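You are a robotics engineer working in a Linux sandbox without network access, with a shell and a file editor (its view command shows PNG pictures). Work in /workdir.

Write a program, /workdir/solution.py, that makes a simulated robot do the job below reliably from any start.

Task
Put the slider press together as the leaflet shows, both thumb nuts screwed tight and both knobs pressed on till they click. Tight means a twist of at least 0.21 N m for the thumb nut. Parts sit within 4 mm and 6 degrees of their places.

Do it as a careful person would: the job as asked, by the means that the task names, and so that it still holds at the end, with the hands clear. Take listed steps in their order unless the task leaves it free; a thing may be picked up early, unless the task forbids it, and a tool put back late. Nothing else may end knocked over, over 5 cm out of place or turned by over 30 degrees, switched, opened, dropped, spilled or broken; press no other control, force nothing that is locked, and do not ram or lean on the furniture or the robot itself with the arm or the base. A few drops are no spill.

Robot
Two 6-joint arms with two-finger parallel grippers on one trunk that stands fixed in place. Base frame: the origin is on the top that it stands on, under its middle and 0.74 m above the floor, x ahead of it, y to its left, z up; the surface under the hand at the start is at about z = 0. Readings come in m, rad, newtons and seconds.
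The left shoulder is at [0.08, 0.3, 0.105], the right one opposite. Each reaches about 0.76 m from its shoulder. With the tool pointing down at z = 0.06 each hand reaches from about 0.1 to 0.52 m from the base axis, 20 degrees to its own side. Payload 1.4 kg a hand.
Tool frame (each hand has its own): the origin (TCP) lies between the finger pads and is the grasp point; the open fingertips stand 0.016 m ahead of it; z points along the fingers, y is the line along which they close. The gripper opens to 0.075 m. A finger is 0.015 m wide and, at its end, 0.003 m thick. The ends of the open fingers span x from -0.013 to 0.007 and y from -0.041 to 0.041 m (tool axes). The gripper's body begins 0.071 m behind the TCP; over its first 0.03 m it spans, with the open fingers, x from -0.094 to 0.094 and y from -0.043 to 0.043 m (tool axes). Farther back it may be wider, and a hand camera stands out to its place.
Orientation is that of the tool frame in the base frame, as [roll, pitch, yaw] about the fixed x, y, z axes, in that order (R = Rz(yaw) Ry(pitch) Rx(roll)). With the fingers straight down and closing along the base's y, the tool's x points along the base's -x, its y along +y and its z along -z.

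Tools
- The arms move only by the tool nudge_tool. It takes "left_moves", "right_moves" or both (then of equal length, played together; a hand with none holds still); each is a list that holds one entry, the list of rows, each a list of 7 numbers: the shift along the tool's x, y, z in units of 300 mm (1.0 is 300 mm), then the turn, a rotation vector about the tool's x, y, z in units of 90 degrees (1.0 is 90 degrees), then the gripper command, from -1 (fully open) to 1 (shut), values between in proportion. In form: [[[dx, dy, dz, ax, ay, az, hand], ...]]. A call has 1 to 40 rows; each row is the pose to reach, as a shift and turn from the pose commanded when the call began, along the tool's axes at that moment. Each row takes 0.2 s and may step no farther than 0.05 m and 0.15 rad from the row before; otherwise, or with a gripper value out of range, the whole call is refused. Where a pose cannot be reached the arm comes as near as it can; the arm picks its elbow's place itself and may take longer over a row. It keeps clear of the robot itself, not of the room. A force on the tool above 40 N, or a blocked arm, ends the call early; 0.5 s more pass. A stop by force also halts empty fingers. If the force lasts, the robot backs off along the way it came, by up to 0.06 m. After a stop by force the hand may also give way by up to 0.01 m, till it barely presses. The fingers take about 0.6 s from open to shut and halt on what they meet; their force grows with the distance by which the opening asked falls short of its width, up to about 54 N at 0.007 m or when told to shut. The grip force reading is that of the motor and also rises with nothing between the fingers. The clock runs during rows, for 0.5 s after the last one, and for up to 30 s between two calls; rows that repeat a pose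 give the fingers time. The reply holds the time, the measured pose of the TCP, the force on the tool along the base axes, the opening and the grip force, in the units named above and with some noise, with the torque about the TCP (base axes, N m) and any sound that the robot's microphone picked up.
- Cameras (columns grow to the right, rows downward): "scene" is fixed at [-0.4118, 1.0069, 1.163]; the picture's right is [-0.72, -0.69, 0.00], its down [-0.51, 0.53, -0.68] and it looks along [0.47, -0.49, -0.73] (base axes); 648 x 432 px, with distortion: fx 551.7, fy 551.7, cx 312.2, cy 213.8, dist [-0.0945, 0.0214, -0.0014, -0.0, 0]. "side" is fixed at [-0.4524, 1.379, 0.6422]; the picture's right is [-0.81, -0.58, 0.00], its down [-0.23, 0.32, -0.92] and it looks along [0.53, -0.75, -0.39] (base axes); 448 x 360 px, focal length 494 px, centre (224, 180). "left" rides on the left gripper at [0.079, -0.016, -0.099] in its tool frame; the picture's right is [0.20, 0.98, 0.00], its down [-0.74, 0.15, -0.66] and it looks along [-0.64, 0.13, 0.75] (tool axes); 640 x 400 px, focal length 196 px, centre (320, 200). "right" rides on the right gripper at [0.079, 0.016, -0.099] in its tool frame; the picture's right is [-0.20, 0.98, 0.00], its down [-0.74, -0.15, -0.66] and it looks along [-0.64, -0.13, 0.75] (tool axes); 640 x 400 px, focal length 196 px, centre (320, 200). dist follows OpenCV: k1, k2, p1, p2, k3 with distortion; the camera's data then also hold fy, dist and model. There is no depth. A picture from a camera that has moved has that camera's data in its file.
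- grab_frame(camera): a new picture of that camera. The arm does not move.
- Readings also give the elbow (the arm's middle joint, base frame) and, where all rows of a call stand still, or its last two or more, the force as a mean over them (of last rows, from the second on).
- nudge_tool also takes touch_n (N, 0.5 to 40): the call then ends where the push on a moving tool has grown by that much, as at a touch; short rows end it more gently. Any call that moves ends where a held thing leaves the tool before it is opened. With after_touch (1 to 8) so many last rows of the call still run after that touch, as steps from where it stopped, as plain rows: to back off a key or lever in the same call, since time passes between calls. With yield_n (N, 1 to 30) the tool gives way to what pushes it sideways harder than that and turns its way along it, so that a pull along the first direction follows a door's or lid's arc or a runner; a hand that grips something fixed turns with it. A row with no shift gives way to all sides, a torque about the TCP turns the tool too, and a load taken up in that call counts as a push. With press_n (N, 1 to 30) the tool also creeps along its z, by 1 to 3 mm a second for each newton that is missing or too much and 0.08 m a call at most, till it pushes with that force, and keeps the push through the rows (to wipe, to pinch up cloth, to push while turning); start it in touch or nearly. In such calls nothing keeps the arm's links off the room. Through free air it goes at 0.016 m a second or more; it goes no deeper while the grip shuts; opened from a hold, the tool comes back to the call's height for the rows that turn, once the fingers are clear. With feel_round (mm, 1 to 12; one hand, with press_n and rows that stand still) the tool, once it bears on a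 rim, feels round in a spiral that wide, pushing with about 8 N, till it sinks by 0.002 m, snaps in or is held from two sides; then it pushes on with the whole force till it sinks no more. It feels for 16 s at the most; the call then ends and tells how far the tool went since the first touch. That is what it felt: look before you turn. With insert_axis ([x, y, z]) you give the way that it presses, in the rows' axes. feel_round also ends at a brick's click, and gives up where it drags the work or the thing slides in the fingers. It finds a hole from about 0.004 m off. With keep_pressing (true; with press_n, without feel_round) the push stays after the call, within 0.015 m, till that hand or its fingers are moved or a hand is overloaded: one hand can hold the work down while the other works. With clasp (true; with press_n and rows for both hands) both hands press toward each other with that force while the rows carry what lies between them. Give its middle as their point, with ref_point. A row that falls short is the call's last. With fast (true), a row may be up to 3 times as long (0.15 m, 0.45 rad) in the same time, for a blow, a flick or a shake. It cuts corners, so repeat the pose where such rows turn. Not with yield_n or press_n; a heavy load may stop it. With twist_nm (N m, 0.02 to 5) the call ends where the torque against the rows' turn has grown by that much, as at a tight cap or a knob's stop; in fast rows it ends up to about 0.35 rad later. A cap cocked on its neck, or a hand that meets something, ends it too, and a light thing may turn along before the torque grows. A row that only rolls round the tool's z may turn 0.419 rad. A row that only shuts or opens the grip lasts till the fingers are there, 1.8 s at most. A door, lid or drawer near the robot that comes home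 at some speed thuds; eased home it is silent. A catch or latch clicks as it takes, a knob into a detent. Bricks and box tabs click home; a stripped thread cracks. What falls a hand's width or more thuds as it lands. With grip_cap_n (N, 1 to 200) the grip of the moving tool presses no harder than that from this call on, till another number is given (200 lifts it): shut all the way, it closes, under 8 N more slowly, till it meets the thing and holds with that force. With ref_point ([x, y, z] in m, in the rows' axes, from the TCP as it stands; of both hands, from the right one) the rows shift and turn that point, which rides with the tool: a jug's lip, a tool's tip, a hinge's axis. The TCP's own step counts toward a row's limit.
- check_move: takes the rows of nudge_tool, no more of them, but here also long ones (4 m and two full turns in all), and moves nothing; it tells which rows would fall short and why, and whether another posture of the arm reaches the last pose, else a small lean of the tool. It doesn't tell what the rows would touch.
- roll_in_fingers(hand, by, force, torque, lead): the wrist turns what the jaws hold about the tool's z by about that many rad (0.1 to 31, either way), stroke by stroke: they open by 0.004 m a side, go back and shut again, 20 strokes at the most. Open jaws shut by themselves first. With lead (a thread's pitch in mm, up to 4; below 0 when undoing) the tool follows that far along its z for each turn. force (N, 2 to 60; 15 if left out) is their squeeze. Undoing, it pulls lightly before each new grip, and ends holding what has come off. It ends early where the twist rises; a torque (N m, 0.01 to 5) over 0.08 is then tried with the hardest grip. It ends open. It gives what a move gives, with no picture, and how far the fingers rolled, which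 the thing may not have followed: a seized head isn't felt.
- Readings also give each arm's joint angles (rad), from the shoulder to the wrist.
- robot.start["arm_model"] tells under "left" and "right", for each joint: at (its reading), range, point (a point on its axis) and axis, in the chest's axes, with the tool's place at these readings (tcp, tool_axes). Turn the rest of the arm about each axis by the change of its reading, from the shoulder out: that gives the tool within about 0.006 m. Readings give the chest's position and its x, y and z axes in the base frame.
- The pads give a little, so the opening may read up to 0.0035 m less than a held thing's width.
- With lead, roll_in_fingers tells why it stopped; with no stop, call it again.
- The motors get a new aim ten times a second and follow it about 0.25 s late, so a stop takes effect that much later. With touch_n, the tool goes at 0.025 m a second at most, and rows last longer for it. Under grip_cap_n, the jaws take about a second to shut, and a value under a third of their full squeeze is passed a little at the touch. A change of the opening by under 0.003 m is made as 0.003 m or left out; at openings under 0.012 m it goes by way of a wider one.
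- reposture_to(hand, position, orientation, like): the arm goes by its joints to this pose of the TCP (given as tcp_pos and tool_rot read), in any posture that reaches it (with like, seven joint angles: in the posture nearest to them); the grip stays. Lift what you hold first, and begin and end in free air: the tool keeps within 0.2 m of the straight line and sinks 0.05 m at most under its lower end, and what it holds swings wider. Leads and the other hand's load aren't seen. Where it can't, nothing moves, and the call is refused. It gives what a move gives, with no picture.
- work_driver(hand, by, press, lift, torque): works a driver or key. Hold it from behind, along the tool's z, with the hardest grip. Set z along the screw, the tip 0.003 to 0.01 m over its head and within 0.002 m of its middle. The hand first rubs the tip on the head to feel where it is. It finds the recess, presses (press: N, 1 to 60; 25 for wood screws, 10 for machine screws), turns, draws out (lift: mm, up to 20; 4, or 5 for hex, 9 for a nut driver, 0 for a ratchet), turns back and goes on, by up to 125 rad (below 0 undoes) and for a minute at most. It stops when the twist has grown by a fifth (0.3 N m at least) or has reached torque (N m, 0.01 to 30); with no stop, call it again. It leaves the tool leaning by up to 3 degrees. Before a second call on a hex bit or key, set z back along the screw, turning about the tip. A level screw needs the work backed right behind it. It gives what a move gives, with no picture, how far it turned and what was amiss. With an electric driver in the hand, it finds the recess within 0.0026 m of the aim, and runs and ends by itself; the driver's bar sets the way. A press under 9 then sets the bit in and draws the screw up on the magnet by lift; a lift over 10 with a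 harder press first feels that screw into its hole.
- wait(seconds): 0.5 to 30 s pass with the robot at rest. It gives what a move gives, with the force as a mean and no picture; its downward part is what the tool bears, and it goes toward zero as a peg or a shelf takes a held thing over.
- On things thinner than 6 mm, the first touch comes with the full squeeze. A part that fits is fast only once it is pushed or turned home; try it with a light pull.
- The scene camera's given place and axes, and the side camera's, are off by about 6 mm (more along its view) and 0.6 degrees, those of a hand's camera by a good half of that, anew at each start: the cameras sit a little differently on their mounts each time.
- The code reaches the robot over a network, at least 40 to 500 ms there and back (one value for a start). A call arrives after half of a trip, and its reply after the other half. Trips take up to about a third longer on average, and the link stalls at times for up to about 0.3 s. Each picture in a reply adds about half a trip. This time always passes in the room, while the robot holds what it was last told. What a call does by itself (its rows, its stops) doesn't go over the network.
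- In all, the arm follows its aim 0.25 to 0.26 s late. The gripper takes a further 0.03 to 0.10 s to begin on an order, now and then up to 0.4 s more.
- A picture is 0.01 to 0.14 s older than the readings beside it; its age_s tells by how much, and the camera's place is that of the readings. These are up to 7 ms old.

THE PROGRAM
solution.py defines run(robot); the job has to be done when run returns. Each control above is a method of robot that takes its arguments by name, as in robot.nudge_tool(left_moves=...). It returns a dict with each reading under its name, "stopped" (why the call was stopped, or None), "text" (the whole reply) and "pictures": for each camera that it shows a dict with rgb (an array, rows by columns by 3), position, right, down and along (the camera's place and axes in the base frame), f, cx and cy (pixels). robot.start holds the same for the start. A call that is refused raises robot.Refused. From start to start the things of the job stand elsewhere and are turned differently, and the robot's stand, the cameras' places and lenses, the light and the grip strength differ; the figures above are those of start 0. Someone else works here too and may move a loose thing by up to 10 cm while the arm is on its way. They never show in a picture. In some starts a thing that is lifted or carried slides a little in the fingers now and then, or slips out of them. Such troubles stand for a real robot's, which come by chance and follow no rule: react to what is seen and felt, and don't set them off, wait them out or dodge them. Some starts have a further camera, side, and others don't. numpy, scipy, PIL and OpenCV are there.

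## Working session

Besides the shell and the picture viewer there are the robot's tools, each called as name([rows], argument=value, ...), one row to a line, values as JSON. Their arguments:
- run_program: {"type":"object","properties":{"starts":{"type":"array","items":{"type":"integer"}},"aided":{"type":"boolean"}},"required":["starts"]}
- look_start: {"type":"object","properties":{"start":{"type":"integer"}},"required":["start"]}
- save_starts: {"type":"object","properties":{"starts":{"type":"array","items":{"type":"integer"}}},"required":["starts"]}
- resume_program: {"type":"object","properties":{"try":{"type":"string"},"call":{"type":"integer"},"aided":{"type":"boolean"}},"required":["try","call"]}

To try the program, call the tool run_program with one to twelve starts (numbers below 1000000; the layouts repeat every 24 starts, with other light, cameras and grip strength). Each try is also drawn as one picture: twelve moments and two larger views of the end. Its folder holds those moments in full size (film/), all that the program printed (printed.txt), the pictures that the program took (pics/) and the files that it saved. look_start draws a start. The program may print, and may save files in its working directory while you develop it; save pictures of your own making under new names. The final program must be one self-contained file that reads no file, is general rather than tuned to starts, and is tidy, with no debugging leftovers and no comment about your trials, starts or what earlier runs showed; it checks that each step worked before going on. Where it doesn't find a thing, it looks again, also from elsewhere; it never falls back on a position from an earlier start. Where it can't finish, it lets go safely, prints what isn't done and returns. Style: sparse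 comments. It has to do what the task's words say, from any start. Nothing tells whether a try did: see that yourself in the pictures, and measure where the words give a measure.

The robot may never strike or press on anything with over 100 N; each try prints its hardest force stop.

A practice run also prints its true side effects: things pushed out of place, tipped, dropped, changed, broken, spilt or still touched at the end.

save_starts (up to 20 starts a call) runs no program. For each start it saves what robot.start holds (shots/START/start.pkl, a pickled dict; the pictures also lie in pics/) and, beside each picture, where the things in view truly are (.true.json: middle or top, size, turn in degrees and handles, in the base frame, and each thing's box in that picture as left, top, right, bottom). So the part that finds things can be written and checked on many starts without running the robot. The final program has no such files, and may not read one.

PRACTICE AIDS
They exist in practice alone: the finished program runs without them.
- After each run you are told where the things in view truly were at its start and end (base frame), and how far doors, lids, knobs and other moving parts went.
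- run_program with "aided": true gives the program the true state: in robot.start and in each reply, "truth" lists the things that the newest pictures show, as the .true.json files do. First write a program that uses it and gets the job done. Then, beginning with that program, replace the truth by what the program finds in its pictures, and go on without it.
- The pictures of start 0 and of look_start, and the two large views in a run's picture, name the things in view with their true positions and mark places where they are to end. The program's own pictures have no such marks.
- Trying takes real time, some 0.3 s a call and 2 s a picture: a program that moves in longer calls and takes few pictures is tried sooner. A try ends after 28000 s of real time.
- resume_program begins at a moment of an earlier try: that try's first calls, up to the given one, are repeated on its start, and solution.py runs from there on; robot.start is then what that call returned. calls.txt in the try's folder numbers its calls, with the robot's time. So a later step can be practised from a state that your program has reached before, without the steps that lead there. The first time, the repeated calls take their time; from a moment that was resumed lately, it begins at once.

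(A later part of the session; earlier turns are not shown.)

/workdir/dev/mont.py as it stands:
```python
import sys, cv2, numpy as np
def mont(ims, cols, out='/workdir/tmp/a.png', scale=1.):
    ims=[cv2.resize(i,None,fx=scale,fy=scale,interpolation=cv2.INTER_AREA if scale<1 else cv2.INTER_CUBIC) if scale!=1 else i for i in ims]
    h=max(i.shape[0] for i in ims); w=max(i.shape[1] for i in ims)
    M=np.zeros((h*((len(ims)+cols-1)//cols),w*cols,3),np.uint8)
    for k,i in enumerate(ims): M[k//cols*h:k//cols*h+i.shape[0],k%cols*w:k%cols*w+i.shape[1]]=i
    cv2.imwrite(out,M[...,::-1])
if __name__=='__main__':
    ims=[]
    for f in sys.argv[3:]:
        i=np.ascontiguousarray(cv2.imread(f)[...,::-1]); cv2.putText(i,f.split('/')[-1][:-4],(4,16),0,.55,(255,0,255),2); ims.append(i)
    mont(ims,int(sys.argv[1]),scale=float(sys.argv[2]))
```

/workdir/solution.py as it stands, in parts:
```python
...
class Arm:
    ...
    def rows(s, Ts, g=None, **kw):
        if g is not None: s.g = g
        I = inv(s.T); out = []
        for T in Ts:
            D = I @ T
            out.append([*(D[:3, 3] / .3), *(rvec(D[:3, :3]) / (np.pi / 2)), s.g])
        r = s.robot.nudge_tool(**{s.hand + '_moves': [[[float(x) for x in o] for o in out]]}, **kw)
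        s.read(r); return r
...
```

View /workdir/tmp/a.png

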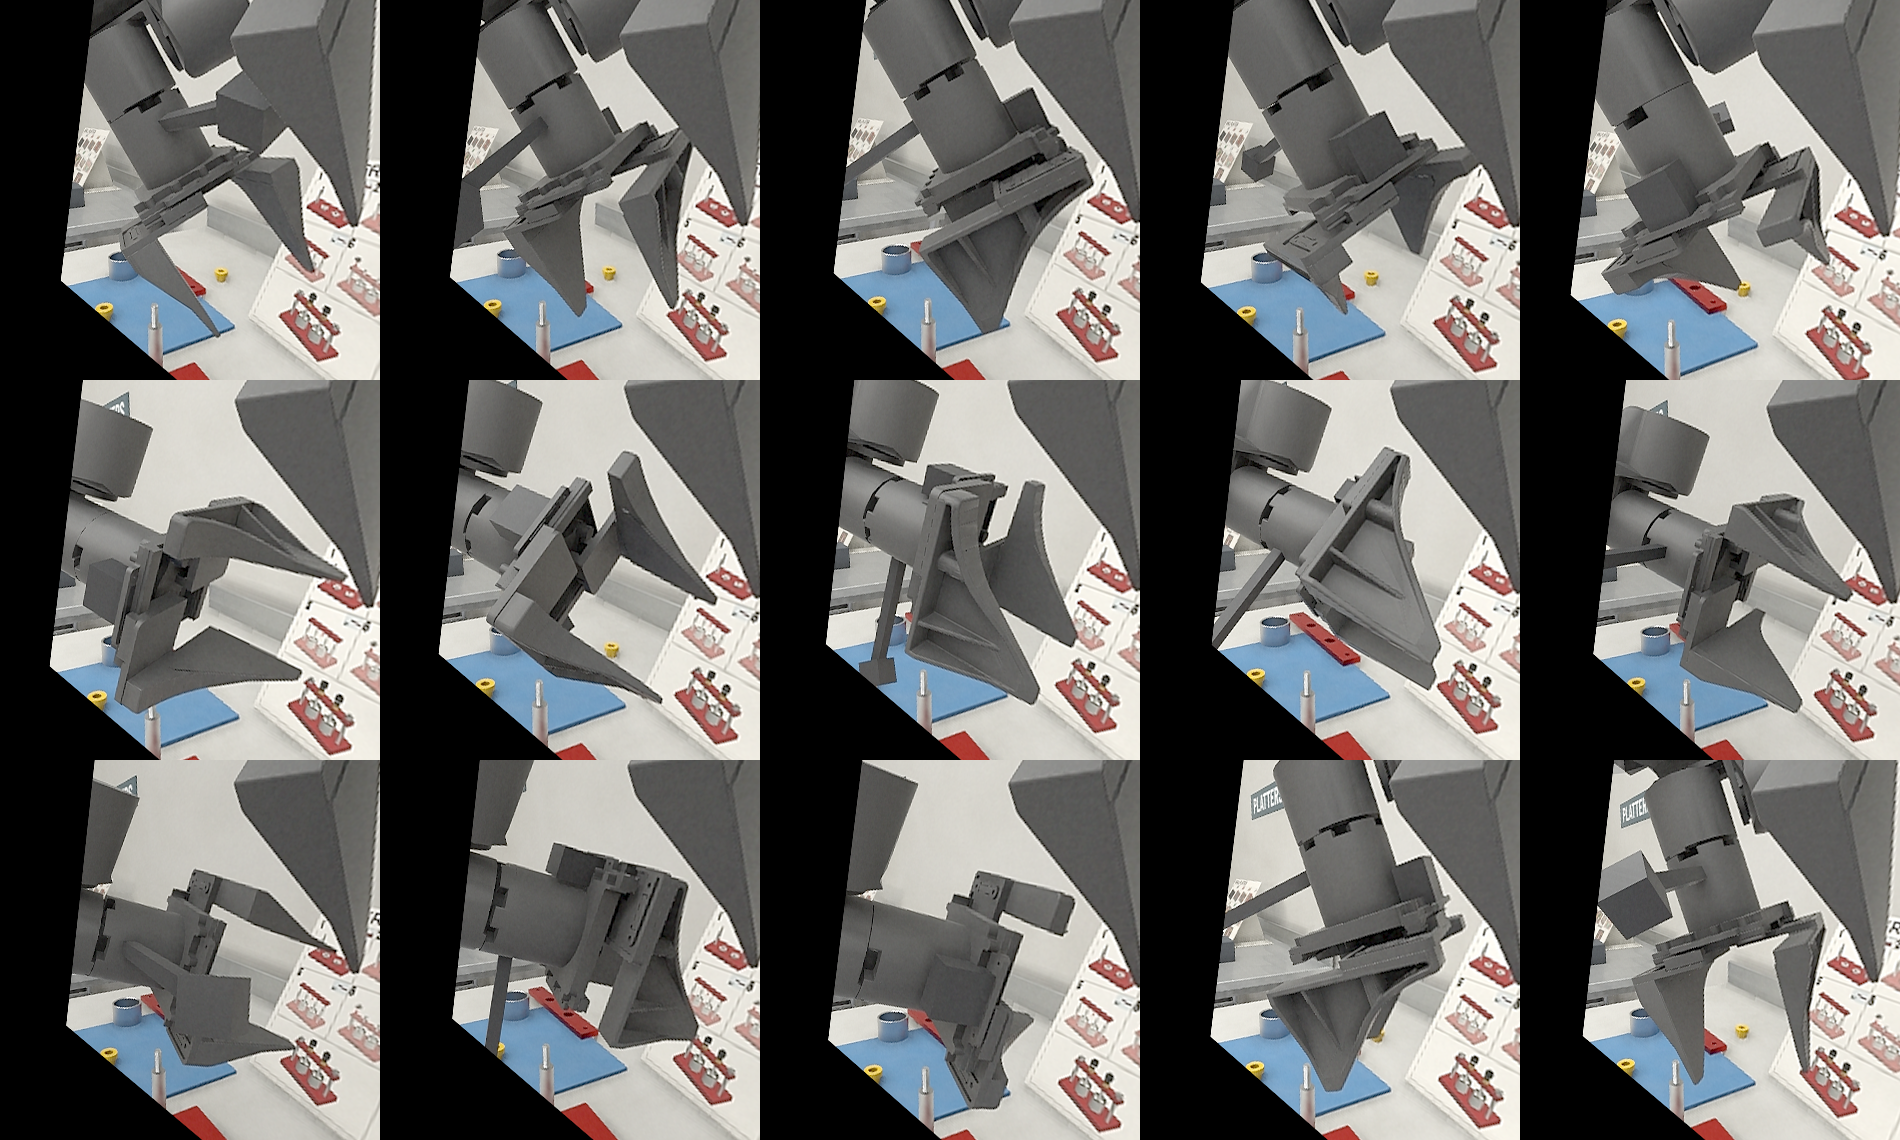

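```bash
mkdir -p /workdir/src && cd /workdir/src && cat > a_geom.py <<'E'
"""Assembles the slider press: discs, rings, plungers, bridge, thumb nuts, bushes, knobs.

Units are m and rad. The hand cameras first survey the table and calibrate both arms against
the press base and the boards; every part is then found, gripped, measured in the fingers,
fitted and checked by camera.
"""
import numpy as np
import cv2

UP = np.array([0., 0., 1.])
deg = np.radians
norm = np.linalg.norm


# ---------------------------------------------------------------- geometry

def unit(v):
    return v / (norm(v, axis=-1, keepdims=True) + 1e-12)


def rot(v):
    return cv2.Rodrigues(np.asarray(v, float))[0]


def rotvec(R):
    w = np.array([R[2, 1] - R[1, 2], R[0, 2] - R[2, 0], R[1, 0] - R[0, 1]]) / 2
    s, c = norm(w), (np.trace(R) - 1) / 2
    if s < 1e-6:
        return w if c > 0 else cv2.Rodrigues(np.ascontiguousarray(R))[0].ravel()
    return w * np.arctan2(s, c) / s


def about(axis, angle):
    """Rotation matrices about a coordinate axis, for any array of angles."""
    angle = np.asarray(angle, float)
    R = np.zeros(angle.shape + (3, 3))
    a, b = (axis + 1) % 3, (axis + 2) % 3
    R[..., axis, axis] = 1
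    R[..., a, a] = R[..., b, b] = np.cos(angle)
    R[..., b, a] = np.sin(angle)
    R[..., a, b] = -np.sin(angle)
    return R


def pose(R=np.eye(3), p=(0, 0, 0)):
    R, p = np.asarray(R), np.asarray(p)
    T = np.zeros(np.broadcast_shapes(R.shape[:-2], p.shape[:-1]) + (4, 4))
    T[..., :3, :3], T[..., :3, 3], T[..., 3, 3] = R, p, 1
    return T


def inv(T):
    R = np.swapaxes(T[..., :3, :3], -1, -2)
    return pose(R, -(R @ T[..., :3, 3:])[..., 0])


def apply(T, X):
    return np.asarray(X) @ np.swapaxes(T[..., :3, :3], -1, -2) + (T[..., None, :3, 3] if T.ndim > 2 else T[:3, 3])


def shifted(T, d):
    return pose(T[..., :3, :3], T[..., :3, 3] + d)


def moved(T, x):
    """T shifted by x[:3] and turned about its own origin by x[3:], both along the base axes."""
    return pose(rot(x[3:6]) @ T[:3, :3], T[:3, 3] + x[:3])


def motion(A, B):
    """The x for which moved(A, x) is B."""
    return np.r_[B[:3, 3] - A[:3, 3], rotvec(B[:3, :3] @ A[:3, :3].T)]


def turn_onto(a, b):
    w = np.cross(a, b)
    if norm(w) < 1e-9:
        return np.eye(3) if a @ b > 0 else rot(np.pi * unit(np.cross(a, [1, .1, .2])))
    return rot(unit(w) * np.arctan2(norm(w), a @ b))


def angle_between(a, b):
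    return np.arctan2(norm(np.cross(a, b), axis=-1), np.sum(a * b, axis=-1))


def wrap(a):
    return (a + np.pi) % (2 * np.pi) - np.pi


DOWN = np.diag([-1., 1., -1.])


def tool(yaw, pitch=0., roll=0.):
    """Tool orientation: fingers down, then leaning towards yaw by pitch, then rolled."""
    return about(2, yaw) @ about(1, -np.asarray(pitch)) @ DOWN @ about(2, roll)


# ---------------------------------------------------------------- kinematics
# Joints here: swing, shoulder, elbow, wrist pitch, wrist lean, roll; the same for both arms.

SHOULDER = np.array([.02, 0, .105])
UPPER_ARM, FOREARM, FOREARM_BEND, WRIST = .264, .25224, .2402, .074
HAND = np.array([.044, 0, .1647])


def chain(j):
    """Tool pose, joint points and joint axes in the frame of the arm's foot."""
    j = np.asarray(j)
    swing = about(2, j[..., 0])
    out, side = swing[..., 0], swing[..., 1]

    def link(length, angle):
        return length * (np.sin(angle)[..., None] * out + np.cos(angle)[..., None] * UP)

    pitch = j[..., 1] + j[..., 2] + j[..., 3]
    shoulder = swing @ SHOULDER
    elbow = shoulder + link(UPPER_ARM, j[..., 1])
    wrist = elbow + link(FOREARM, j[..., 1] + j[..., 2] - FOREARM_BEND)
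    hub = wrist + link(WRIST, pitch)
    pitched = swing @ about(1, pitch - np.pi)
    leaned = pitched @ about(0, j[..., 4])
    R = leaned @ about(2, j[..., 5]) @ DOWN
    points = np.stack([0 * out, shoulder, elbow, wrist, hub, hub], -2)
    axes = np.stack([swing[..., 2], side, side, side, pitched[..., 0], leaned[..., 2]], -2)
    return pose(R, hub + R @ HAND), points, axes


def joints_for(T):
    """Joint angles for tool poses in the frame of the arm's foot; nan where out of reach."""
    R = T[..., :3, :3]
    hub = T[..., :3, 3] - R @ HAND
    swing = np.arctan2(hub[..., 1], hub[..., 0])
    M = about(2, -swing) @ R @ DOWN
    tip = np.arctan2(M[..., 0, 2], M[..., 2, 2])
    lean = -np.arcsin(np.clip(M[..., 1, 2], -1, 1))
    roll = np.arctan2(M[..., 1, 0], M[..., 1, 1])
    pitch = tip + np.pi
    r = np.hypot(hub[..., 0], hub[..., 1]) - SHOULDER[0] - WRIST * np.sin(pitch)
    z = hub[..., 2] - SHOULDER[2] - WRIST * np.cos(pitch)
    c = (r * r + z * z - UPPER_ARM ** 2 - FOREARM ** 2) / (2 * UPPER_ARM * FOREARM)
    bend = np.where(np.abs(c) < 1, np.arccos(np.clip(c, -1, 1)), np.nan)
    shoulder = np.arctan2(r, z) - np.arctan2(FOREARM * np.sin(bend), UPPER_ARM + FOREARM * np.cos(bend))
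    elbow = bend + FOREARM_BEND
    return np.stack([swing, shoulder, elbow, pitch - shoulder - elbow, lean, roll], -1)


def jacobian(points, axes, p):
    return np.concatenate([np.cross(axes, p[..., None, :] - points), axes], -1).swapaxes(-1, -2)


def gravity_torque(j):
    T, P, A = chain(j)
    hand = T[..., :3, 3] + T[..., :3, :3] @ [-.035, 0, -.08]
    middles = [(P[..., k, :] + P[..., k + 1, :]) / 2 for k in (1, 2, 3, 4)] + [hand]
    torque = np.zeros(np.shape(j))
    for k, (mass, c) in enumerate(zip((1.4, 1., .45, .4, .8), middles), 2):
        torque[..., :k] += np.sum(A * np.cross(c[..., None, :] - P, -9.81 * mass * UP), -1)[..., :k]
    return torque
E
cd ../dev; cat > t_kin.py <<'E'
import sys,pickle; sys.path.insert(0,'../src')
import a_geom as G
from a_geom import *
from scipy.optimize import least_squares
L=[]
for r in ('005_start12','005_start17','007_start20'):
    D=pickle.load(open(f'../runs/{r}/log.pkl','rb')); L+=D['log']
s=np.array([1 if l['hand']=='left' else -1 for l in L]); q=np.array([l['q'] for l in L]); T=np.array([l['T'] for l in L])
j=np.c_[-s*q[:,0],q[:,1:4],s*(q[:,4]-np.pi/2),s*q[:,5]]
T[:,0,3]-=.06; T[:,1,3]-=.3*s
def f(x):
    G.SHOULDER=np.array([x[0],0,x[1]]); G.UPPER_ARM,G.FOREARM,G.FOREARM_BEND,G.WRIST=x[2:6]; G.HAND=np.array([x[6],0,x[7]])
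    F=chain(j)[0]; return np.array([motion(a,b)*[1,1,1,.2,.2,.2] for a,b in zip(F,T)]).ravel()
x=[.02,.105,.264,.25224,.2402,.074,.044,.1647]
print(f(x).reshape(-1,6).std(0)*1e3,f(x).reshape(-1,6).mean(0)*1e3)
print(np.abs(joints_for(chain(j)[0])-j).max())
r=least_squares(f,x); print(r.x,r.fun.reshape(-1,6).std(0)*1e3)
E
python3 t_kin.py
```

```text
[0.34178661 0.58297845 0.34450345 0.20825748 0.19376632 0.20173106] [ 4.39630791e-01  2.32158350e-02 -1.40882347e+00 -6.08706072e-04
  6.39663310e-03  8.19849149e-03]
1.1102230246251565e-15
[0.02027791 0.10496799 0.26406457 0.25192711 0.24079343 0.07401934
 0.04398706 0.16638188] [0.22798967 0.21647333 0.30184388 0.20825748 0.19376632 0.20173106]
```

```bash
cd /workdir/src; sed -i 's/\.264, \.25224, \.2402, \.074/.264, .252, .2405, .074/; s/\[\.044, 0, \.1647\]/[.044, 0, .1664]/' a_geom.py; cd ../dev; cat > e4.py <<'E'
import pickle
from scipy.spatial.transform import Rotation as Rot
class A0:
    def __init__(s, robot, hand):
        s.robot, s.hand = robot, hand; s.s = 1 if hand == 'left' else -1
        s.foot = pose(p=[.06, .3 * s.s, 0]); s.read(robot.start); s.cmd = s.j.copy(); s.log = []
    def read(s, r):
        q = np.array(r[s.hand + '_joint angles'])[[0, 1, 3, 4, 5, 6]]
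        s.j = np.r_[-s.s * q[0], q[1:4], s.s * (q[4] - np.pi / 2), s.s * q[5]]
        s.T = inv(s.foot) @ pose(Rot.from_euler('xyz', r[s.hand + '_tool_rot']).as_matrix(), r[s.hand + '_tcp_pos']); s.r = r
    def go(s, js, tag):
        I = inv(chain(s.cmd)[0]); rows = []
        for j in js:
            D = I @ chain(j)[0]; rows.append([*map(float, D[:3, 3] / .3), *map(float, rotvec(D[:3, :3]) / (np.pi / 2)), -1.])
        r = s.robot.nudge_tool(**{s.hand + '_moves': [rows]}); s.read(r); s.cmd = js[-1].copy()
        if r['stopped']: print(r['stopped'])
        s.log.append((tag, s.cmd.copy(), s.j.copy(), s.T.copy(), r[s.hand + '_ft_force'], r[s.hand + '_torque']))
    def to(s, j, tag='move'):
        n = int(np.abs(j - s.cmd).sum() / .09) + 1
        js = [s.cmd + (j - s.cmd) * k / n for k in range(1, n + 1)]
        for k in range(0, n, 40): s.go(js[k:k + 40], tag)
def run(robot):
    out = {}
    rng = np.random.default_rng(0)
    for hand in ('left', 'right'):
        A = A0(robot, hand)
        A.to(joints_for(shifted(A.T, [0, 0, .05])))
        for n, j0 in enumerate([joints_for(pose(tool(A.s * .3, .4), [.3, A.s * .1, .19])), joints_for(pose(tool(A.s * .6, .7), [.43, A.s * .3, .19]))]):
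            A.to(j0)
            for sg in (1, -1, -1, 1):
                for k in range(10):
                    A.go([A.cmd + sg * .004 * np.array([1, 1, -1, 2, 2, 2])], 'ramp%d' % n)
            for k in range(4):
                A.to(j0 + rng.uniform(-.1, .1, 6))
                A.go([j0 + (A.cmd - j0) * .6, j0 + (A.cmd - j0) * .3, j0], 'back%d' % n)
                A.go([j0], 'stay%d' % n)
                amp = np.array([.02, .02, -.03, .04, .04, .04])
                A.go([j0 + amp * (1 - i / 8) * (-1) ** i for i in range(9) for _ in range(2)], 'dither%d' % n)
        out[hand] = A.log
    pickle.dump(out, open('log.pkl', 'wb'))
E
cat ../src/a_geom.py e4.py > ../solution.py
```

```text
(no output)
```

run_program(starts=[20,12])

```text
start 20: the program crashed; ended at 47 s after 46 calls; force stops 0; side effects: none; picture: runs/008_start20/film.png
truly, at the start (base frame, m): press bridge middle [0.522, 0.459, 0.014], turned -90.0 degrees; forming disc middle [0.321, 0.224, 0.013], turned 94.0 degrees; forming ring middle [0.437, 0.489, 0.029], turned -90.0 degrees; plunger middle [0.186, 0.023, 0.053], turned -158.0 degrees; guide bush middle [0.355, 0.349, 0.019], turned 178.0 degrees; forming disc middle [0.17, 0.117, 0.006], turned -171.0 degrees; forming ring middle [0.223, 0.549, 0.021], turned -153.0 degrees; plunger middle [0.156, -0.336, 0.053], turned -73.0 degrees; guide bush middle [0.606, 0.38, 0.011], turned 87.0 degrees; thumb nut middle [0.488, -0.382, 0.013], turned 83.0 degrees; press knob middle [0.375, -0.356, 0.025], turned 93.0 degrees; thumb nut middle [0.17, -0.118, 0.008], turned 65.0 degrees; press knob middle [0.54, -0.23, 0.017], turned -62.0 degrees; blue board middle [0.388, 0.365, 0.004], turned -90.0 degrees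; blue board middle [0.321, -0.283, 0.004], turned -74.0 degrees; press base middle [0.358, 0.05, 0.065], turned -90.0 degrees
truly, at the end (base frame, m): press bridge middle [0.522, 0.459, 0.014], turned -90.0 degrees; forming disc middle [0.321, 0.224, 0.013], turned 94.0 degrees; forming ring middle [0.437, 0.489, 0.029], turned -90.0 degrees; plunger middle [0.186, 0.023, 0.053], turned -158.0 degrees; guide bush middle [0.355, 0.349, 0.019], turned 178.0 degrees; forming disc middle [0.17, 0.117, 0.006], turned -171.0 degrees; forming ring middle [0.223, 0.549, 0.021], turned -153.0 degrees; plunger middle [0.156, -0.336, 0.053], turned -73.0 degrees; guide bush middle [0.606, 0.38, 0.011], turned 87.0 degrees; thumb nut middle [0.488, -0.382, 0.013], turned 83.0 degrees; press knob middle [0.375, -0.356, 0.025], turned 93.0 degrees; thumb nut middle [0.17, -0.118, 0.008], turned 65.0 degrees; press knob middle [0.54, -0.23, 0.017], turned -62.0 degrees; blue board middle [0.321, -0.283, 0.004], turned -74.0 degrees; blue board middle [0.388, 0.365, 0.004], turned -90.0 degrees; press base middle [0.358, 0.05, 0.065], turned -90.0 degrees
Traceback (most recent call last):
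  File "solution.py", line 196, in run
    A.go([j0 + amp * (1 - i / 8) * (-1) ** i for i in range(9) for _ in range(2)], 'dither%d' % n)
    ~~~~^^^^^^^^^^^^^^^^^^^^^^^^^^^^^^^^^^^^^^^^^^^^^^^^^^^^^^^^^^^^^^^^^^^^^^^^^^^^^^^^^^^^^^^^^^
  File "solution.py", line 173, in go
    r = s.robot.nudge_tool(**{s.hand + '_moves': [rows]}); s.read(r); s.cmd = js[-1].copy()
Refused: row 3 steps farther than a row can; nothing moved

start 12: the program crashed; ended at 55 s after 46 calls; force stops 0; side effects: none; picture: runs/008_start12/film.png
truly, at the start (base frame, m): press bridge middle [0.445, 0.519, 0.013], turned -115.0 degrees; forming disc middle [0.278, 0.373, 0.014], turned 132.0 degrees; forming ring middle [0.438, 0.233, 0.029], turned -120.0 degrees; plunger middle [0.26, -0.171, 0.061], turned -68.0 degrees; guide bush middle [0.187, 0.184, 0.011], turned 30.0 degrees; forming disc middle [0.497, 0.086, 0.006], turned 136.0 degrees; forming ring middle [0.183, 0.101, 0.021], turned -51.0 degrees; plunger middle [0.388, -0.199, 0.061], turned 37.0 degrees; guide bush middle [0.669, 0.367, 0.011], turned 131.0 degrees; thumb nut middle [0.303, -0.257, 0.016], turned -125.0 degrees; press knob middle [0.136, -0.166, 0.017], turned 120.0 degrees; thumb nut middle [0.611, -0.311, 0.008], turned -163.0 degrees; press knob middle [0.516, -0.242, 0.025], turned -127.0 degrees; blue board middle [0.398, -0.252, 0.004], turned -88.0 degrees; blue board middle [0.388, 0.365, 0.004], turned -90.0 degrees; press base middle [0.358, 0.05, 0.065], turned -90.0 degrees
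truly, at the end (base frame, m): press bridge middle [0.445, 0.519, 0.013], turned -115.0 degrees; forming disc middle [0.278, 0.373, 0.014], turned 132.0 degrees; forming ring middle [0.438, 0.233, 0.029], turned -120.0 degrees; plunger middle [0.26, -0.171, 0.061], turned -68.0 degrees; guide bush middle [0.187, 0.184, 0.011], turned 30.0 degrees; forming disc middle [0.497, 0.086, 0.006], turned 136.0 degrees; forming ring middle [0.183, 0.101, 0.021], turned -51.0 degrees; plunger middle [0.388, -0.199, 0.061], turned 37.0 degrees; guide bush middle [0.669, 0.367, 0.011], turned 131.0 degrees; thumb nut middle [0.303, -0.257, 0.016], turned -125.0 degrees; press knob middle [0.136, -0.166, 0.017], turned 120.0 degrees; thumb nut middle [0.611, -0.311, 0.008], turned -163.0 degrees; press knob middle [0.516, -0.242, 0.025], turned -127.0 degrees; blue board middle [0.398, -0.252, 0.004], turned -88.0 degrees; blue board middle [0.388, 0.365, 0.004], turned -90.0 degrees; press base middle [0.358, 0.05, 0.065], turned -90.0 degrees
Traceback (most recent call last):
  File "solution.py", line 196, in run
    A.go([j0 + amp * (1 - i / 8) * (-1) ** i for i in range(9) for _ in range(2)], 'dither%d' % n)
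    ~~~~^^^^^^^^^^^^^^^^^^^^^^^^^^^^^^^^^^^^^^^^^^^^^^^^^^^^^^^^^^^^^^^^^^^^^^^^^^^^^^^^^^^^^^^^^^
  File "solution.py", line 173, in go
    r = s.robot.nudge_tool(**{s.hand + '_moves': [rows]}); s.read(r); s.cmd = js[-1].copy()
Refused: row 3 steps farther than a row can; nothing moved
```

```bash
cd /workdir/dev; sed -i 's/amp = np.array(\[.02, .02, -.03, .04, .04, .04\])/amp = np.array([.02, .02, -.03, .03, .03, .03])/' e4.py; cat ../src/a_geom.py e4.py > ../solution.py
```

```text
(no output)
```

run_program(starts=[20], aided=true)

```text
start 20: the program ran to its end; ended at 294 s after 230 calls; force stops 0; side effects: none; picture: runs/009_start20/film.png
truly, at the start (base frame, m): press bridge middle [0.522, 0.459, 0.014], turned -90.0 degrees; forming disc middle [0.321, 0.224, 0.013], turned 94.0 degrees; forming ring middle [0.437, 0.489, 0.029], turned -90.0 degrees; plunger middle [0.186, 0.023, 0.053], turned -158.0 degrees; guide bush middle [0.355, 0.349, 0.019], turned 178.0 degrees; forming disc middle [0.17, 0.117, 0.006], turned -171.0 degrees; forming ring middle [0.223, 0.549, 0.021], turned -153.0 degrees; plunger middle [0.156, -0.336, 0.053], turned -73.0 degrees; guide bush middle [0.606, 0.38, 0.011], turned 87.0 degrees; thumb nut middle [0.488, -0.382, 0.013], turned 83.0 degrees; press knob middle [0.375, -0.356, 0.025], turned 93.0 degrees; thumb nut middle [0.17, -0.118, 0.008], turned 65.0 degrees; press knob middle [0.54, -0.23, 0.017], turned -62.0 degrees; blue board middle [0.388, 0.365, 0.004], turned -90.0 degrees; blue board middle [0.321, -0.283, 0.004], turned -74.0 degrees; press base middle [0.358, 0.05, 0.065], turned -90.0 degrees
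truly, at the end (base frame, m): press bridge middle [0.522, 0.459, 0.014], turned -90.0 degrees; forming disc middle [0.321, 0.224, 0.013], turned 94.0 degrees; forming ring middle [0.437, 0.489, 0.029], turned -90.0 degrees; plunger middle [0.186, 0.023, 0.053], turned -158.0 degrees; guide bush middle [0.355, 0.349, 0.019], turned 178.0 degrees; forming disc middle [0.17, 0.117, 0.006], turned -171.0 degrees; forming ring middle [0.223, 0.549, 0.021], turned -153.0 degrees; plunger middle [0.156, -0.336, 0.053], turned -73.0 degrees; guide bush middle [0.606, 0.38, 0.011], turned 87.0 degrees; thumb nut middle [0.488, -0.382, 0.013], turned 83.0 degrees; press knob middle [0.375, -0.356, 0.025], turned 93.0 degrees; thumb nut middle [0.17, -0.118, 0.008], turned 65.0 degrees; press knob middle [0.54, -0.23, 0.017], turned -62.0 degrees; blue board middle [0.388, 0.365, 0.004], turned -90.0 degrees; blue board middle [0.321, -0.283, 0.004], turned -74.0 degrees
```

```bash
cd /workdir/dev; python3 - <<'E'
import pickle,numpy as np,glob
np.set_printoptions(precision=1,suppress=True,linewidth=200)
D=pickle.load(open(sorted(glob.glob('../runs/*_start20/log.pkl'))[-1],'rb'))
for h in D:
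    print(h)
    for i,(tag,c,j,T,f,t) in enumerate(D[h]):
        if tag=='move' or (h=='right' and tag!='dither1' and not(tag=='ramp1' and i%3==0)) or (tag=='ramp1' and i%2): continue
        if h=='left' and tag=='ramp0' and i>30: continue
        print(tag,np.round(1e3*(c-j)).astype(int),f,t if tag[0]=='d' else '')
E
```

```text
left
ramp0 [ -2  14 -73  62   8   2] [4.0, -0.2, 2.4] 
ramp0 [ -1  16 -73  61   7   3] [-0.6, -0.6, -0.7] 
ramp0 [  1  18 -70  62  10   5] [3.6, 0.3, 2.9] 
ramp0 [ -2  17 -71  63  13   5] [-3.2, -1.2, -2.8] 
ramp0 [  4  16 -75  68   5   8] [-1.6, -0.1, -0.3] 
ramp0 [  2  16 -70  65   4   3] [1.1, 0.4, 0.0] 
ramp0 [  3  13 -67  61   9   3] [-5.4, -1.8, -4.1] 
ramp0 [  5  16 -71  69   6   4] [-3.0, -0.1, -0.1] 
ramp0 [  2  18 -73  66   0   1] [-0.9, -0.8, -0.5] 
ramp0 [  3  18 -72  64   8   4] [0.6, -0.1, 0.7] 
ramp0 [ -1  13 -68  56   2   3] [-1.3, -0.1, -1.5] 
ramp0 [ -2   9 -64  55   1  -3] [-3.5, -1.8, -2.7] 
ramp0 [ -2   8 -69  59  -3  -3] [2.4, 0.7, 1.3] 
ramp0 [ -5   8 -65  53   1  -5] [1.2, 1.2, 0.7] 
ramp0 [  2   5 -62  52  -5  -5] [-1.3, 0.8, -1.3] 
ramp0 [ -2   8 -67  56  -5  -2] [-4.5, -1.5, -4.7] 
ramp0 [ -4   9 -67  59  -2  -3] [6.3, 1.8, 5.3] 
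ramp0 [ -3   9 -68  58  -5   3] [5.4, 1.4, 4.1] 
ramp0 [ -5   5 -64  55   1   0] [1.9, 0.7, 0.6] 
ramp0 [ -4  10 -67  55  -2  -5] [-0.3, 2.1, 1.2] 
ramp0 [ -1   7 -66  56  -6  -2] [6.2, 3.7, 4.0] 
ramp0 [ -2  10 -68  59  -2  -3] [7.0, 3.7, 5.4] 
ramp0 [ -4  10 -69  54  -5  -4] [-2.8, -2.6, -3.1] 
ramp0 [ -3   8 -67  57  -1  -3] [0.4, 0.8, 0.0] 
ramp0 [ -3   7 -66  54  -3  -4] [-2.5, -0.7, -3.0] 
ramp0 [ -4   8 -67  56  -1   0] [5.0, 2.2, 3.6] 
ramp0 [ -4  15 -72  59  -2  -3] [-0.5, 2.1, 2.5] 
ramp0 [ -3  11 -68  58  -3   0] [-0.8, 1.3, -0.2] 
ramp0 [ -2  14 -71  60  -4  -5] [2.4, 0.5, 1.7] 
back0 [ -4  22 -74  68   0   2] [1.3, 0.1, 2.9] 
stay0 [ -4  22 -74  68  -2   2] [-0.2, 0.8, 1.0] 
dither0 [ -2  13 -69  61   3   1] [-2.3, 0.2, -2.1] [0.0, -0.03, -0.07]
back0 [ -4   6 -70  55   0   9] [1.3, 0.8, -0.3] 
stay0 [ -4   6 -70  55  -2  11] [0.0, 0.6, 0.0] 
dither0 [ -1  11 -69  59   5   2] [0.6, -0.9, 2.4] [0.01, 0.03, -0.03]
back0 [  3  18 -76  66  -9  -6] [-7.8, 0.3, -5.1] 
stay0 [  3  18 -74  66  -7  -5] [-2.3, -0.4, -1.4] 
dither0 [  1  11 -70  61   3  -3] [-1.1, -0.6, -1.6] [0.03, -0.03, -0.01]
back0 [  1  17 -70  66   0  -1] [-0.9, -2.1, 0.9] 
stay0 [  1  17 -70  66  -2  -1] [-0.1, -0.1, 0.5] 
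dither0 [ -1  11 -69  59   5  -1] [0.4, -0.8, 0.5] [0.01, 0.01, 0.01]
ramp1 [   6   33 -102   82    4    3] [-9.3, -5.1, -5.2] 
ramp1 [  2  22 -82  70   9   7] [0.6, -0.1, 0.2] 
ramp1 [  1  23 -89  71  12   7] [-10.1, -8.2, -7.0] 
ramp1 [  2  23 -84  67   7   4] [8.9, 5.0, 4.4] 
ramp1 [   2   29 -101   82    7    6] [2.7, 0.7, 0.6] 
ramp1 [ -1  21 -88  66   0  -3] [-0.7, -0.4, 0.9] 
ramp1 [ -2  18 -92  71   3  -5] [6.3, 4.9, 2.9] 
ramp1 [ -3  19 -89  70   3  -4] [8.9, 5.6, 5.4] 
ramp1 [ -2  16 -83  67  -1  -2] [11.7, 9.4, 5.5] 
ramp1 [ -3  20 -96  73   0  -6] [5.5, 3.6, 2.8] 
ramp1 [ -3  17 -93  75   0  -8] [3.1, 2.8, 2.5] 
ramp1 [ -4  18 -92  71   0  -7] [-0.2, -0.4, -1.8] 
ramp1 [ -1  21 -89  71   1  -5] [7.2, 3.9, 3.7] 
ramp1 [ -2  14 -88  65   3  -6] [1.7, 2.3, 0.0] 
ramp1 [ -3  13 -87  68   2  -2] [-1.4, -1.2, -1.6] 
ramp1 [  3  20 -92  74   8   0] [-9.3, -6.0, -6.2] 
ramp1 [  2  22 -81  67   6   0] [9.0, 6.8, 5.2] 
ramp1 [  5  23 -82  69   5   4] [0.2, 0.0, 0.9] 
ramp1 [  4  23 -90  73   7   2] [11.4, 7.4, 5.4] 
ramp1 [  2  20 -86  68  12   2] [-4.5, -2.7, -2.0] 
back1 [   0   29 -101   72   -3   -3] [-9.9, -6.9, -5.7] 
stay1 [   0   29 -101   72   -3   -3] [-1.6, -1.6, -2.2] 
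dither1 [  0  24 -91  73   0   1] [7.2, 4.3, 3.6] [-0.03, 0.07, 0.03]
back1 [ -2  29 -91  70   0   1] [-7.3, -4.9, -3.0] 
stay1 [  0  29 -92  70  -2   1] [-2.0, 0.8, -0.1] 
dither1 [ -2  24 -84  66   7   4] [2.7, 2.1, 2.0] [0.0, 0.08, 0.0]
back1 [  0  15 -96  75   0   1] [-0.7, 0.5, -0.8] 
stay1 [  0  15 -96  77   0   1] [0.7, 1.2, 0.2] 
dither1 [  2  18 -86  66   2   1] [-1.7, 0.0, -0.2] [0.02, -0.01, -0.04]
back1 [ -3  31 -92  72  12  -3] [-0.2, 0.5, 1.9] 
stay1 [ -3  31 -92  72  12  -3] [-0.5, 0.1, 0.9] 
dither1 [  0  17 -84  68   0  -1] [1.0, 1.9, 1.7] [0.0, 0.02, 0.01]
right
ramp1 [  -3   39 -158  128    2    5] [-11.5, 7.2, -6.9] 
ramp1 [  -1   31 -149  125   10    9] [7.0, -4.9, 3.2] 
ramp1 [  -6   23 -151  120   -5    0] [-10.3, 6.0, -4.9] 
ramp1 [  -2   24 -152  120   -5   -1] [4.4, -3.4, 2.6] 
ramp1 [  -3   26 -156  123   -5   -5] [2.7, -2.1, 0.9] 
ramp1 [   1   28 -153  128    2    2] [2.2, -0.5, 1.4] 
ramp1 [   1   26 -140  120    5    6] [-9.2, 6.1, -5.1] 
dither1 [  -2   27 -154  124    0    1] [-6.5, 4.1, -5.4] [-0.07, -0.12, -0.07]
dither1 [  -4   32 -154  126   -2    5] [6.6, -4.6, 3.5] [0.09, 0.08, 0.01]
dither1 [  -2   31 -154  124   -2    3] [3.0, -3.0, 1.1] [0.01, 0.01, 0.08]
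dither1 [   0   31 -157  129   -4    1] [0.2, 0.8, 0.7] [0.02, -0.01, 0.03]
```

```bash
cd /workdir/dev; python3 - <<'E'
import pickle,numpy as np,glob,sys
sys.path.insert(0,'../src')
from a_geom import *
np.set_printoptions(precision=1,suppress=True,linewidth=200)
D=pickle.load(open(sorted(glob.glob('../runs/*_start20/log.pkl'))[-1],'rb'))
for h in D:
    print(h)
    for i,(tag,c,j,T,f,t) in enumerate(D[h]):
        if tag=='move' or tag[0]=='d': print(tag,np.round(1e3*c).astype(int),np.round(1e3*(c-j)).astype(int),motion(T,chain(c)[0])*1e3,f)
E
```

```text
left
move [  -7  482 1076 1598   -6    9] [  0  18 -81  73  -1   2] [-1.7  0.1 13.5 -0.   9.   2.2] [-1.0, -0.6, -2.1]
move [ 324   -6 1579 1169   -9  -22] [  1   3 -60  50   3   1] [-1.3  0.5 14.2  5.2 -5.7  2.8] [2.8, -0.4, 1.1]
move [ 351  -53 1487 1072   53   61] [ -2  22 -91  61  10   3] [ 0.9  1.3 17.   7.8 -3.4  7.1] [3.2, 0.6, 1.7]
dither0 [ 324   -6 1579 1169   -9  -22] [ -2  13 -69  61   3   1] [-0.7 -1.  13.8 -0.1  5.2  0. ] [-2.3, 0.2, -2.1]
move [ 345   39 1588 1256   54 -121] [  6  15 -67  60   5  -4] [-1.4  2.7 12.6  2.3 11.   2.6] [-5.4, -1.9, -5.1]
dither0 [ 324   -6 1579 1169   -9  -22] [ -1  11 -69  59   5   2] [-0.9 -0.  14.1  2.9  1.9  2.8] [0.6, -0.9, 2.4]
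move [ 395 -100 1625 1104   63  -13] [ -5  13 -71  57  16   8] [-0.8  0.7 14.7  9.3  3.5  9.7] [4.3, -0.6, 1.5]
dither0 [ 324   -6 1579 1169   -9  -22] [  1  11 -70  61   3  -3] [-1.3  0.7 14.1  4.   4.4  0.6] [-1.1, -0.6, -1.6]
move [ 284  -22 1485 1094   25    8] [  1  16 -82  59   1   5] [ 0.7  0.6 16.3  1.4 -6.9  5.8] [-6.0, -0.2, -5.1]
dither0 [ 324   -6 1579 1169   -9  -22] [ -1  11 -69  59   5  -1] [-0.8  0.1 14.   4.6  2.5  0.6] [0.4, -0.8, 0.5]
move [611 570 939 932  -7  -8] [  4  31 -94  70   0  -3] [-0.6  2.3 10.1 -1.7  7.3  1.7] [6.6, 4.4, 4.8]
move [ 634  547 1038 1029   30   22] [  6  15 -83  73  -1  -1] [-2.6  1.  13.7 -3.7  4.6  4.5] [8.4, 6.0, 4.2]
dither1 [611 570 939 932  -7  -8] [  0  24 -91  73   0   1] [-0.8 -0.4 11.8 -3.7  6.   1.7] [7.2, 4.3, 3.6]
move [648 548 866 977  -2 -46] [   0   28 -110   82    3   -2] [-1.7  0.3 15.5  3.4  3.5  1.2] [7.2, 4.6, 3.5]
dither1 [611 570 939 932  -7  -8] [ -2  24 -84  66   7   4] [-0.3 -0.6 10.7 -1.7  7.3  3.7] [2.7, 2.1, 2.0]
move [ 608  648 1026  904    7  -44] [ -3  25 -84  70   7  -7] [ 0.9  0.9 10.1  4.  13.4 -4.8] [-7.2, -5.3, -2.2]
dither1 [611 570 939 932  -7  -8] [  2  18 -86  66   2   1] [-0.9  0.5 13.  -0.1  2.3  2.4] [-1.7, 0.0, -0.2]
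move [ 630  538  917 1011  -61   16] [   2   21 -102   82    3    0] [-2.  -0.5 16.7  2.4 -0.6  3.2] [-9.1, -7.2, -6.5]
dither1 [611 570 939 932  -7  -8] [  0  17 -84  68   0  -1] [-1.2 -0.6 13.3 -0.7  3.2 -1.6] [1.0, 1.9, 1.7]
right
move [   6  506 1014 1649    6   -8] [   1   28 -141  118    1   -1] [-1.8  0.3 24.2  0.   7.   0. ] [-2.8, 0.2, -1.3]
move [-324   -6 1579 1169    9   22] [   1   10 -117  103   -2   -2] [-1.6  0.6 26.9 -2.1 -5.6 -1.6] [6.5, -2.2, 3.6]
move [-407   60 1637 1117   84  -67] [  -6    8 -101   98    6    1] [-0.8 -0.3 23.2  7.2  1.1 -2.1] [-0.7, 0.7, -0.4]
dither0 [-324   -6 1579 1169    9   22] [   2   17 -121  106   -5    1] [-1.2  0.4 25.8 -3.7  2.2  1.8] [1.4, -0.1, 1.5]
move [-356  -76 1569 1228  -45  -68] [  -2   17 -127  107   -2   -3] [-2.5  0.2 27.7 -2.8 -4.8 -5.4] [-0.2, -0.8, -0.4]
dither0 [-324   -6 1579 1169    9   22] [  -3   17 -114  101    2    1] [-1.2  0.  23.9  2.3  2.4 -0.8] [0.0, -0.3, 0.7]
move [-343  -67 1497 1185  -31   56] [  -3   31 -145  112   -5    5] [-1.3 -1.4 27.8 -7.   0.6 -1.3] [-0.7, -0.6, -1.2]
dither0 [-324   -6 1579 1169    9   22] [   4   18 -124  113   -7   -6] [-1.3  1.1 26.  -1.1  7.7 -2.8] [2.2, -0.8, 0.8]
move [-384   82 1552 1090   35  107] [  -2   14 -113   93    2    8] [ 1.2 -1.  25.3 -3.5 -5.8  7.3] [-0.9, 1.3, -0.6]
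dither0 [-324   -6 1579 1169    9   22] [   1   15 -117  104   -5    1] [-1.5  0.  25.3 -2.9  1.9 -0.8] [0.7, 0.4, 0.2]
move [-611  570  939  932    7    8] [  -4   39 -157  122    2    1] [-0.3 -1.2 22.6  3.8  3.4 -0.4] [8.6, -6.1, 4.8]
move [-623  661  939  918   31  107] [  -3   22 -138  115    1    9] [-1.2 -1.8 24.6 -3.9  4.2  5.2] [3.9, -2.4, 1.2]
dither1 [-611  570  939  932    7    8] [  -2   27 -154  124    0    1] [-1.5  0.1 27.  -2.1 -1.   1.6] [-6.5, 4.1, -5.4]
move [-521  562  990  932   13   65] [   3   24 -148  126    1    6] [-0.9  1.6 26.7 -2.1  3.1  7.7] [-0.9, 1.2, 0.9]
dither1 [-611  570  939  932    7    8] [  -4   32 -154  126   -2    5] [-2.1 -0.9 25.1 -1.8  4.9 -1. ] [6.6, -4.6, 3.5]
move [-628  617  981 1019  -70   54] [  -3   20 -124  117   -7    9] [-4.1 -1.2 21.9 -1.8 15.6 -0.9] [-9.2, 6.0, -3.4]
dither1 [-611  570  939  932    7    8] [  -2   31 -154  124   -2    3] [-1.7 -0.6 25.4 -1.1  3.2 -0.7] [3.0, -3.0, 1.1]
move [-525  664  842 1005  103  100] [   0   46 -174  139    3    9] [-0.5  0.5 23.1  3.  10.3  8.8] [-3.2, 0.9, -0.2]
dither1 [-611  570  939  932    7    8] [   0   31 -157  129   -4    1] [-1.8  0.2 26.3 -1.8  4.9 -1. ] [0.2, 0.8, 0.7]
```

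```bash
cd /workdir; python3 - <<'E'
import cv2,sys,glob
sys.path.insert(0,'dev')
from mont import mont
L=lambda f:cv2.imread(f)[...,::-1]
a=L('runs/007_start20/pics/019_left.png')[:200,280:640]; b=L('runs/007_start20/pics/026_left.png')[50:250,140:400]
c=L('runs/005_start12/pics/013_left.png')[0:250,310:510].transpose(1,0,2); d=L('runs/005_start12/pics/010_left.png')[0:200,300:540]
mont([cv2.resize(i,None,fx=s,fy=s,interpolation=cv2.INTER_CUBIC) for i,s in((a,2.7),(b,2.7),(c,2.7),(d,2.7))],2)
E
```

```text
(no output)
```

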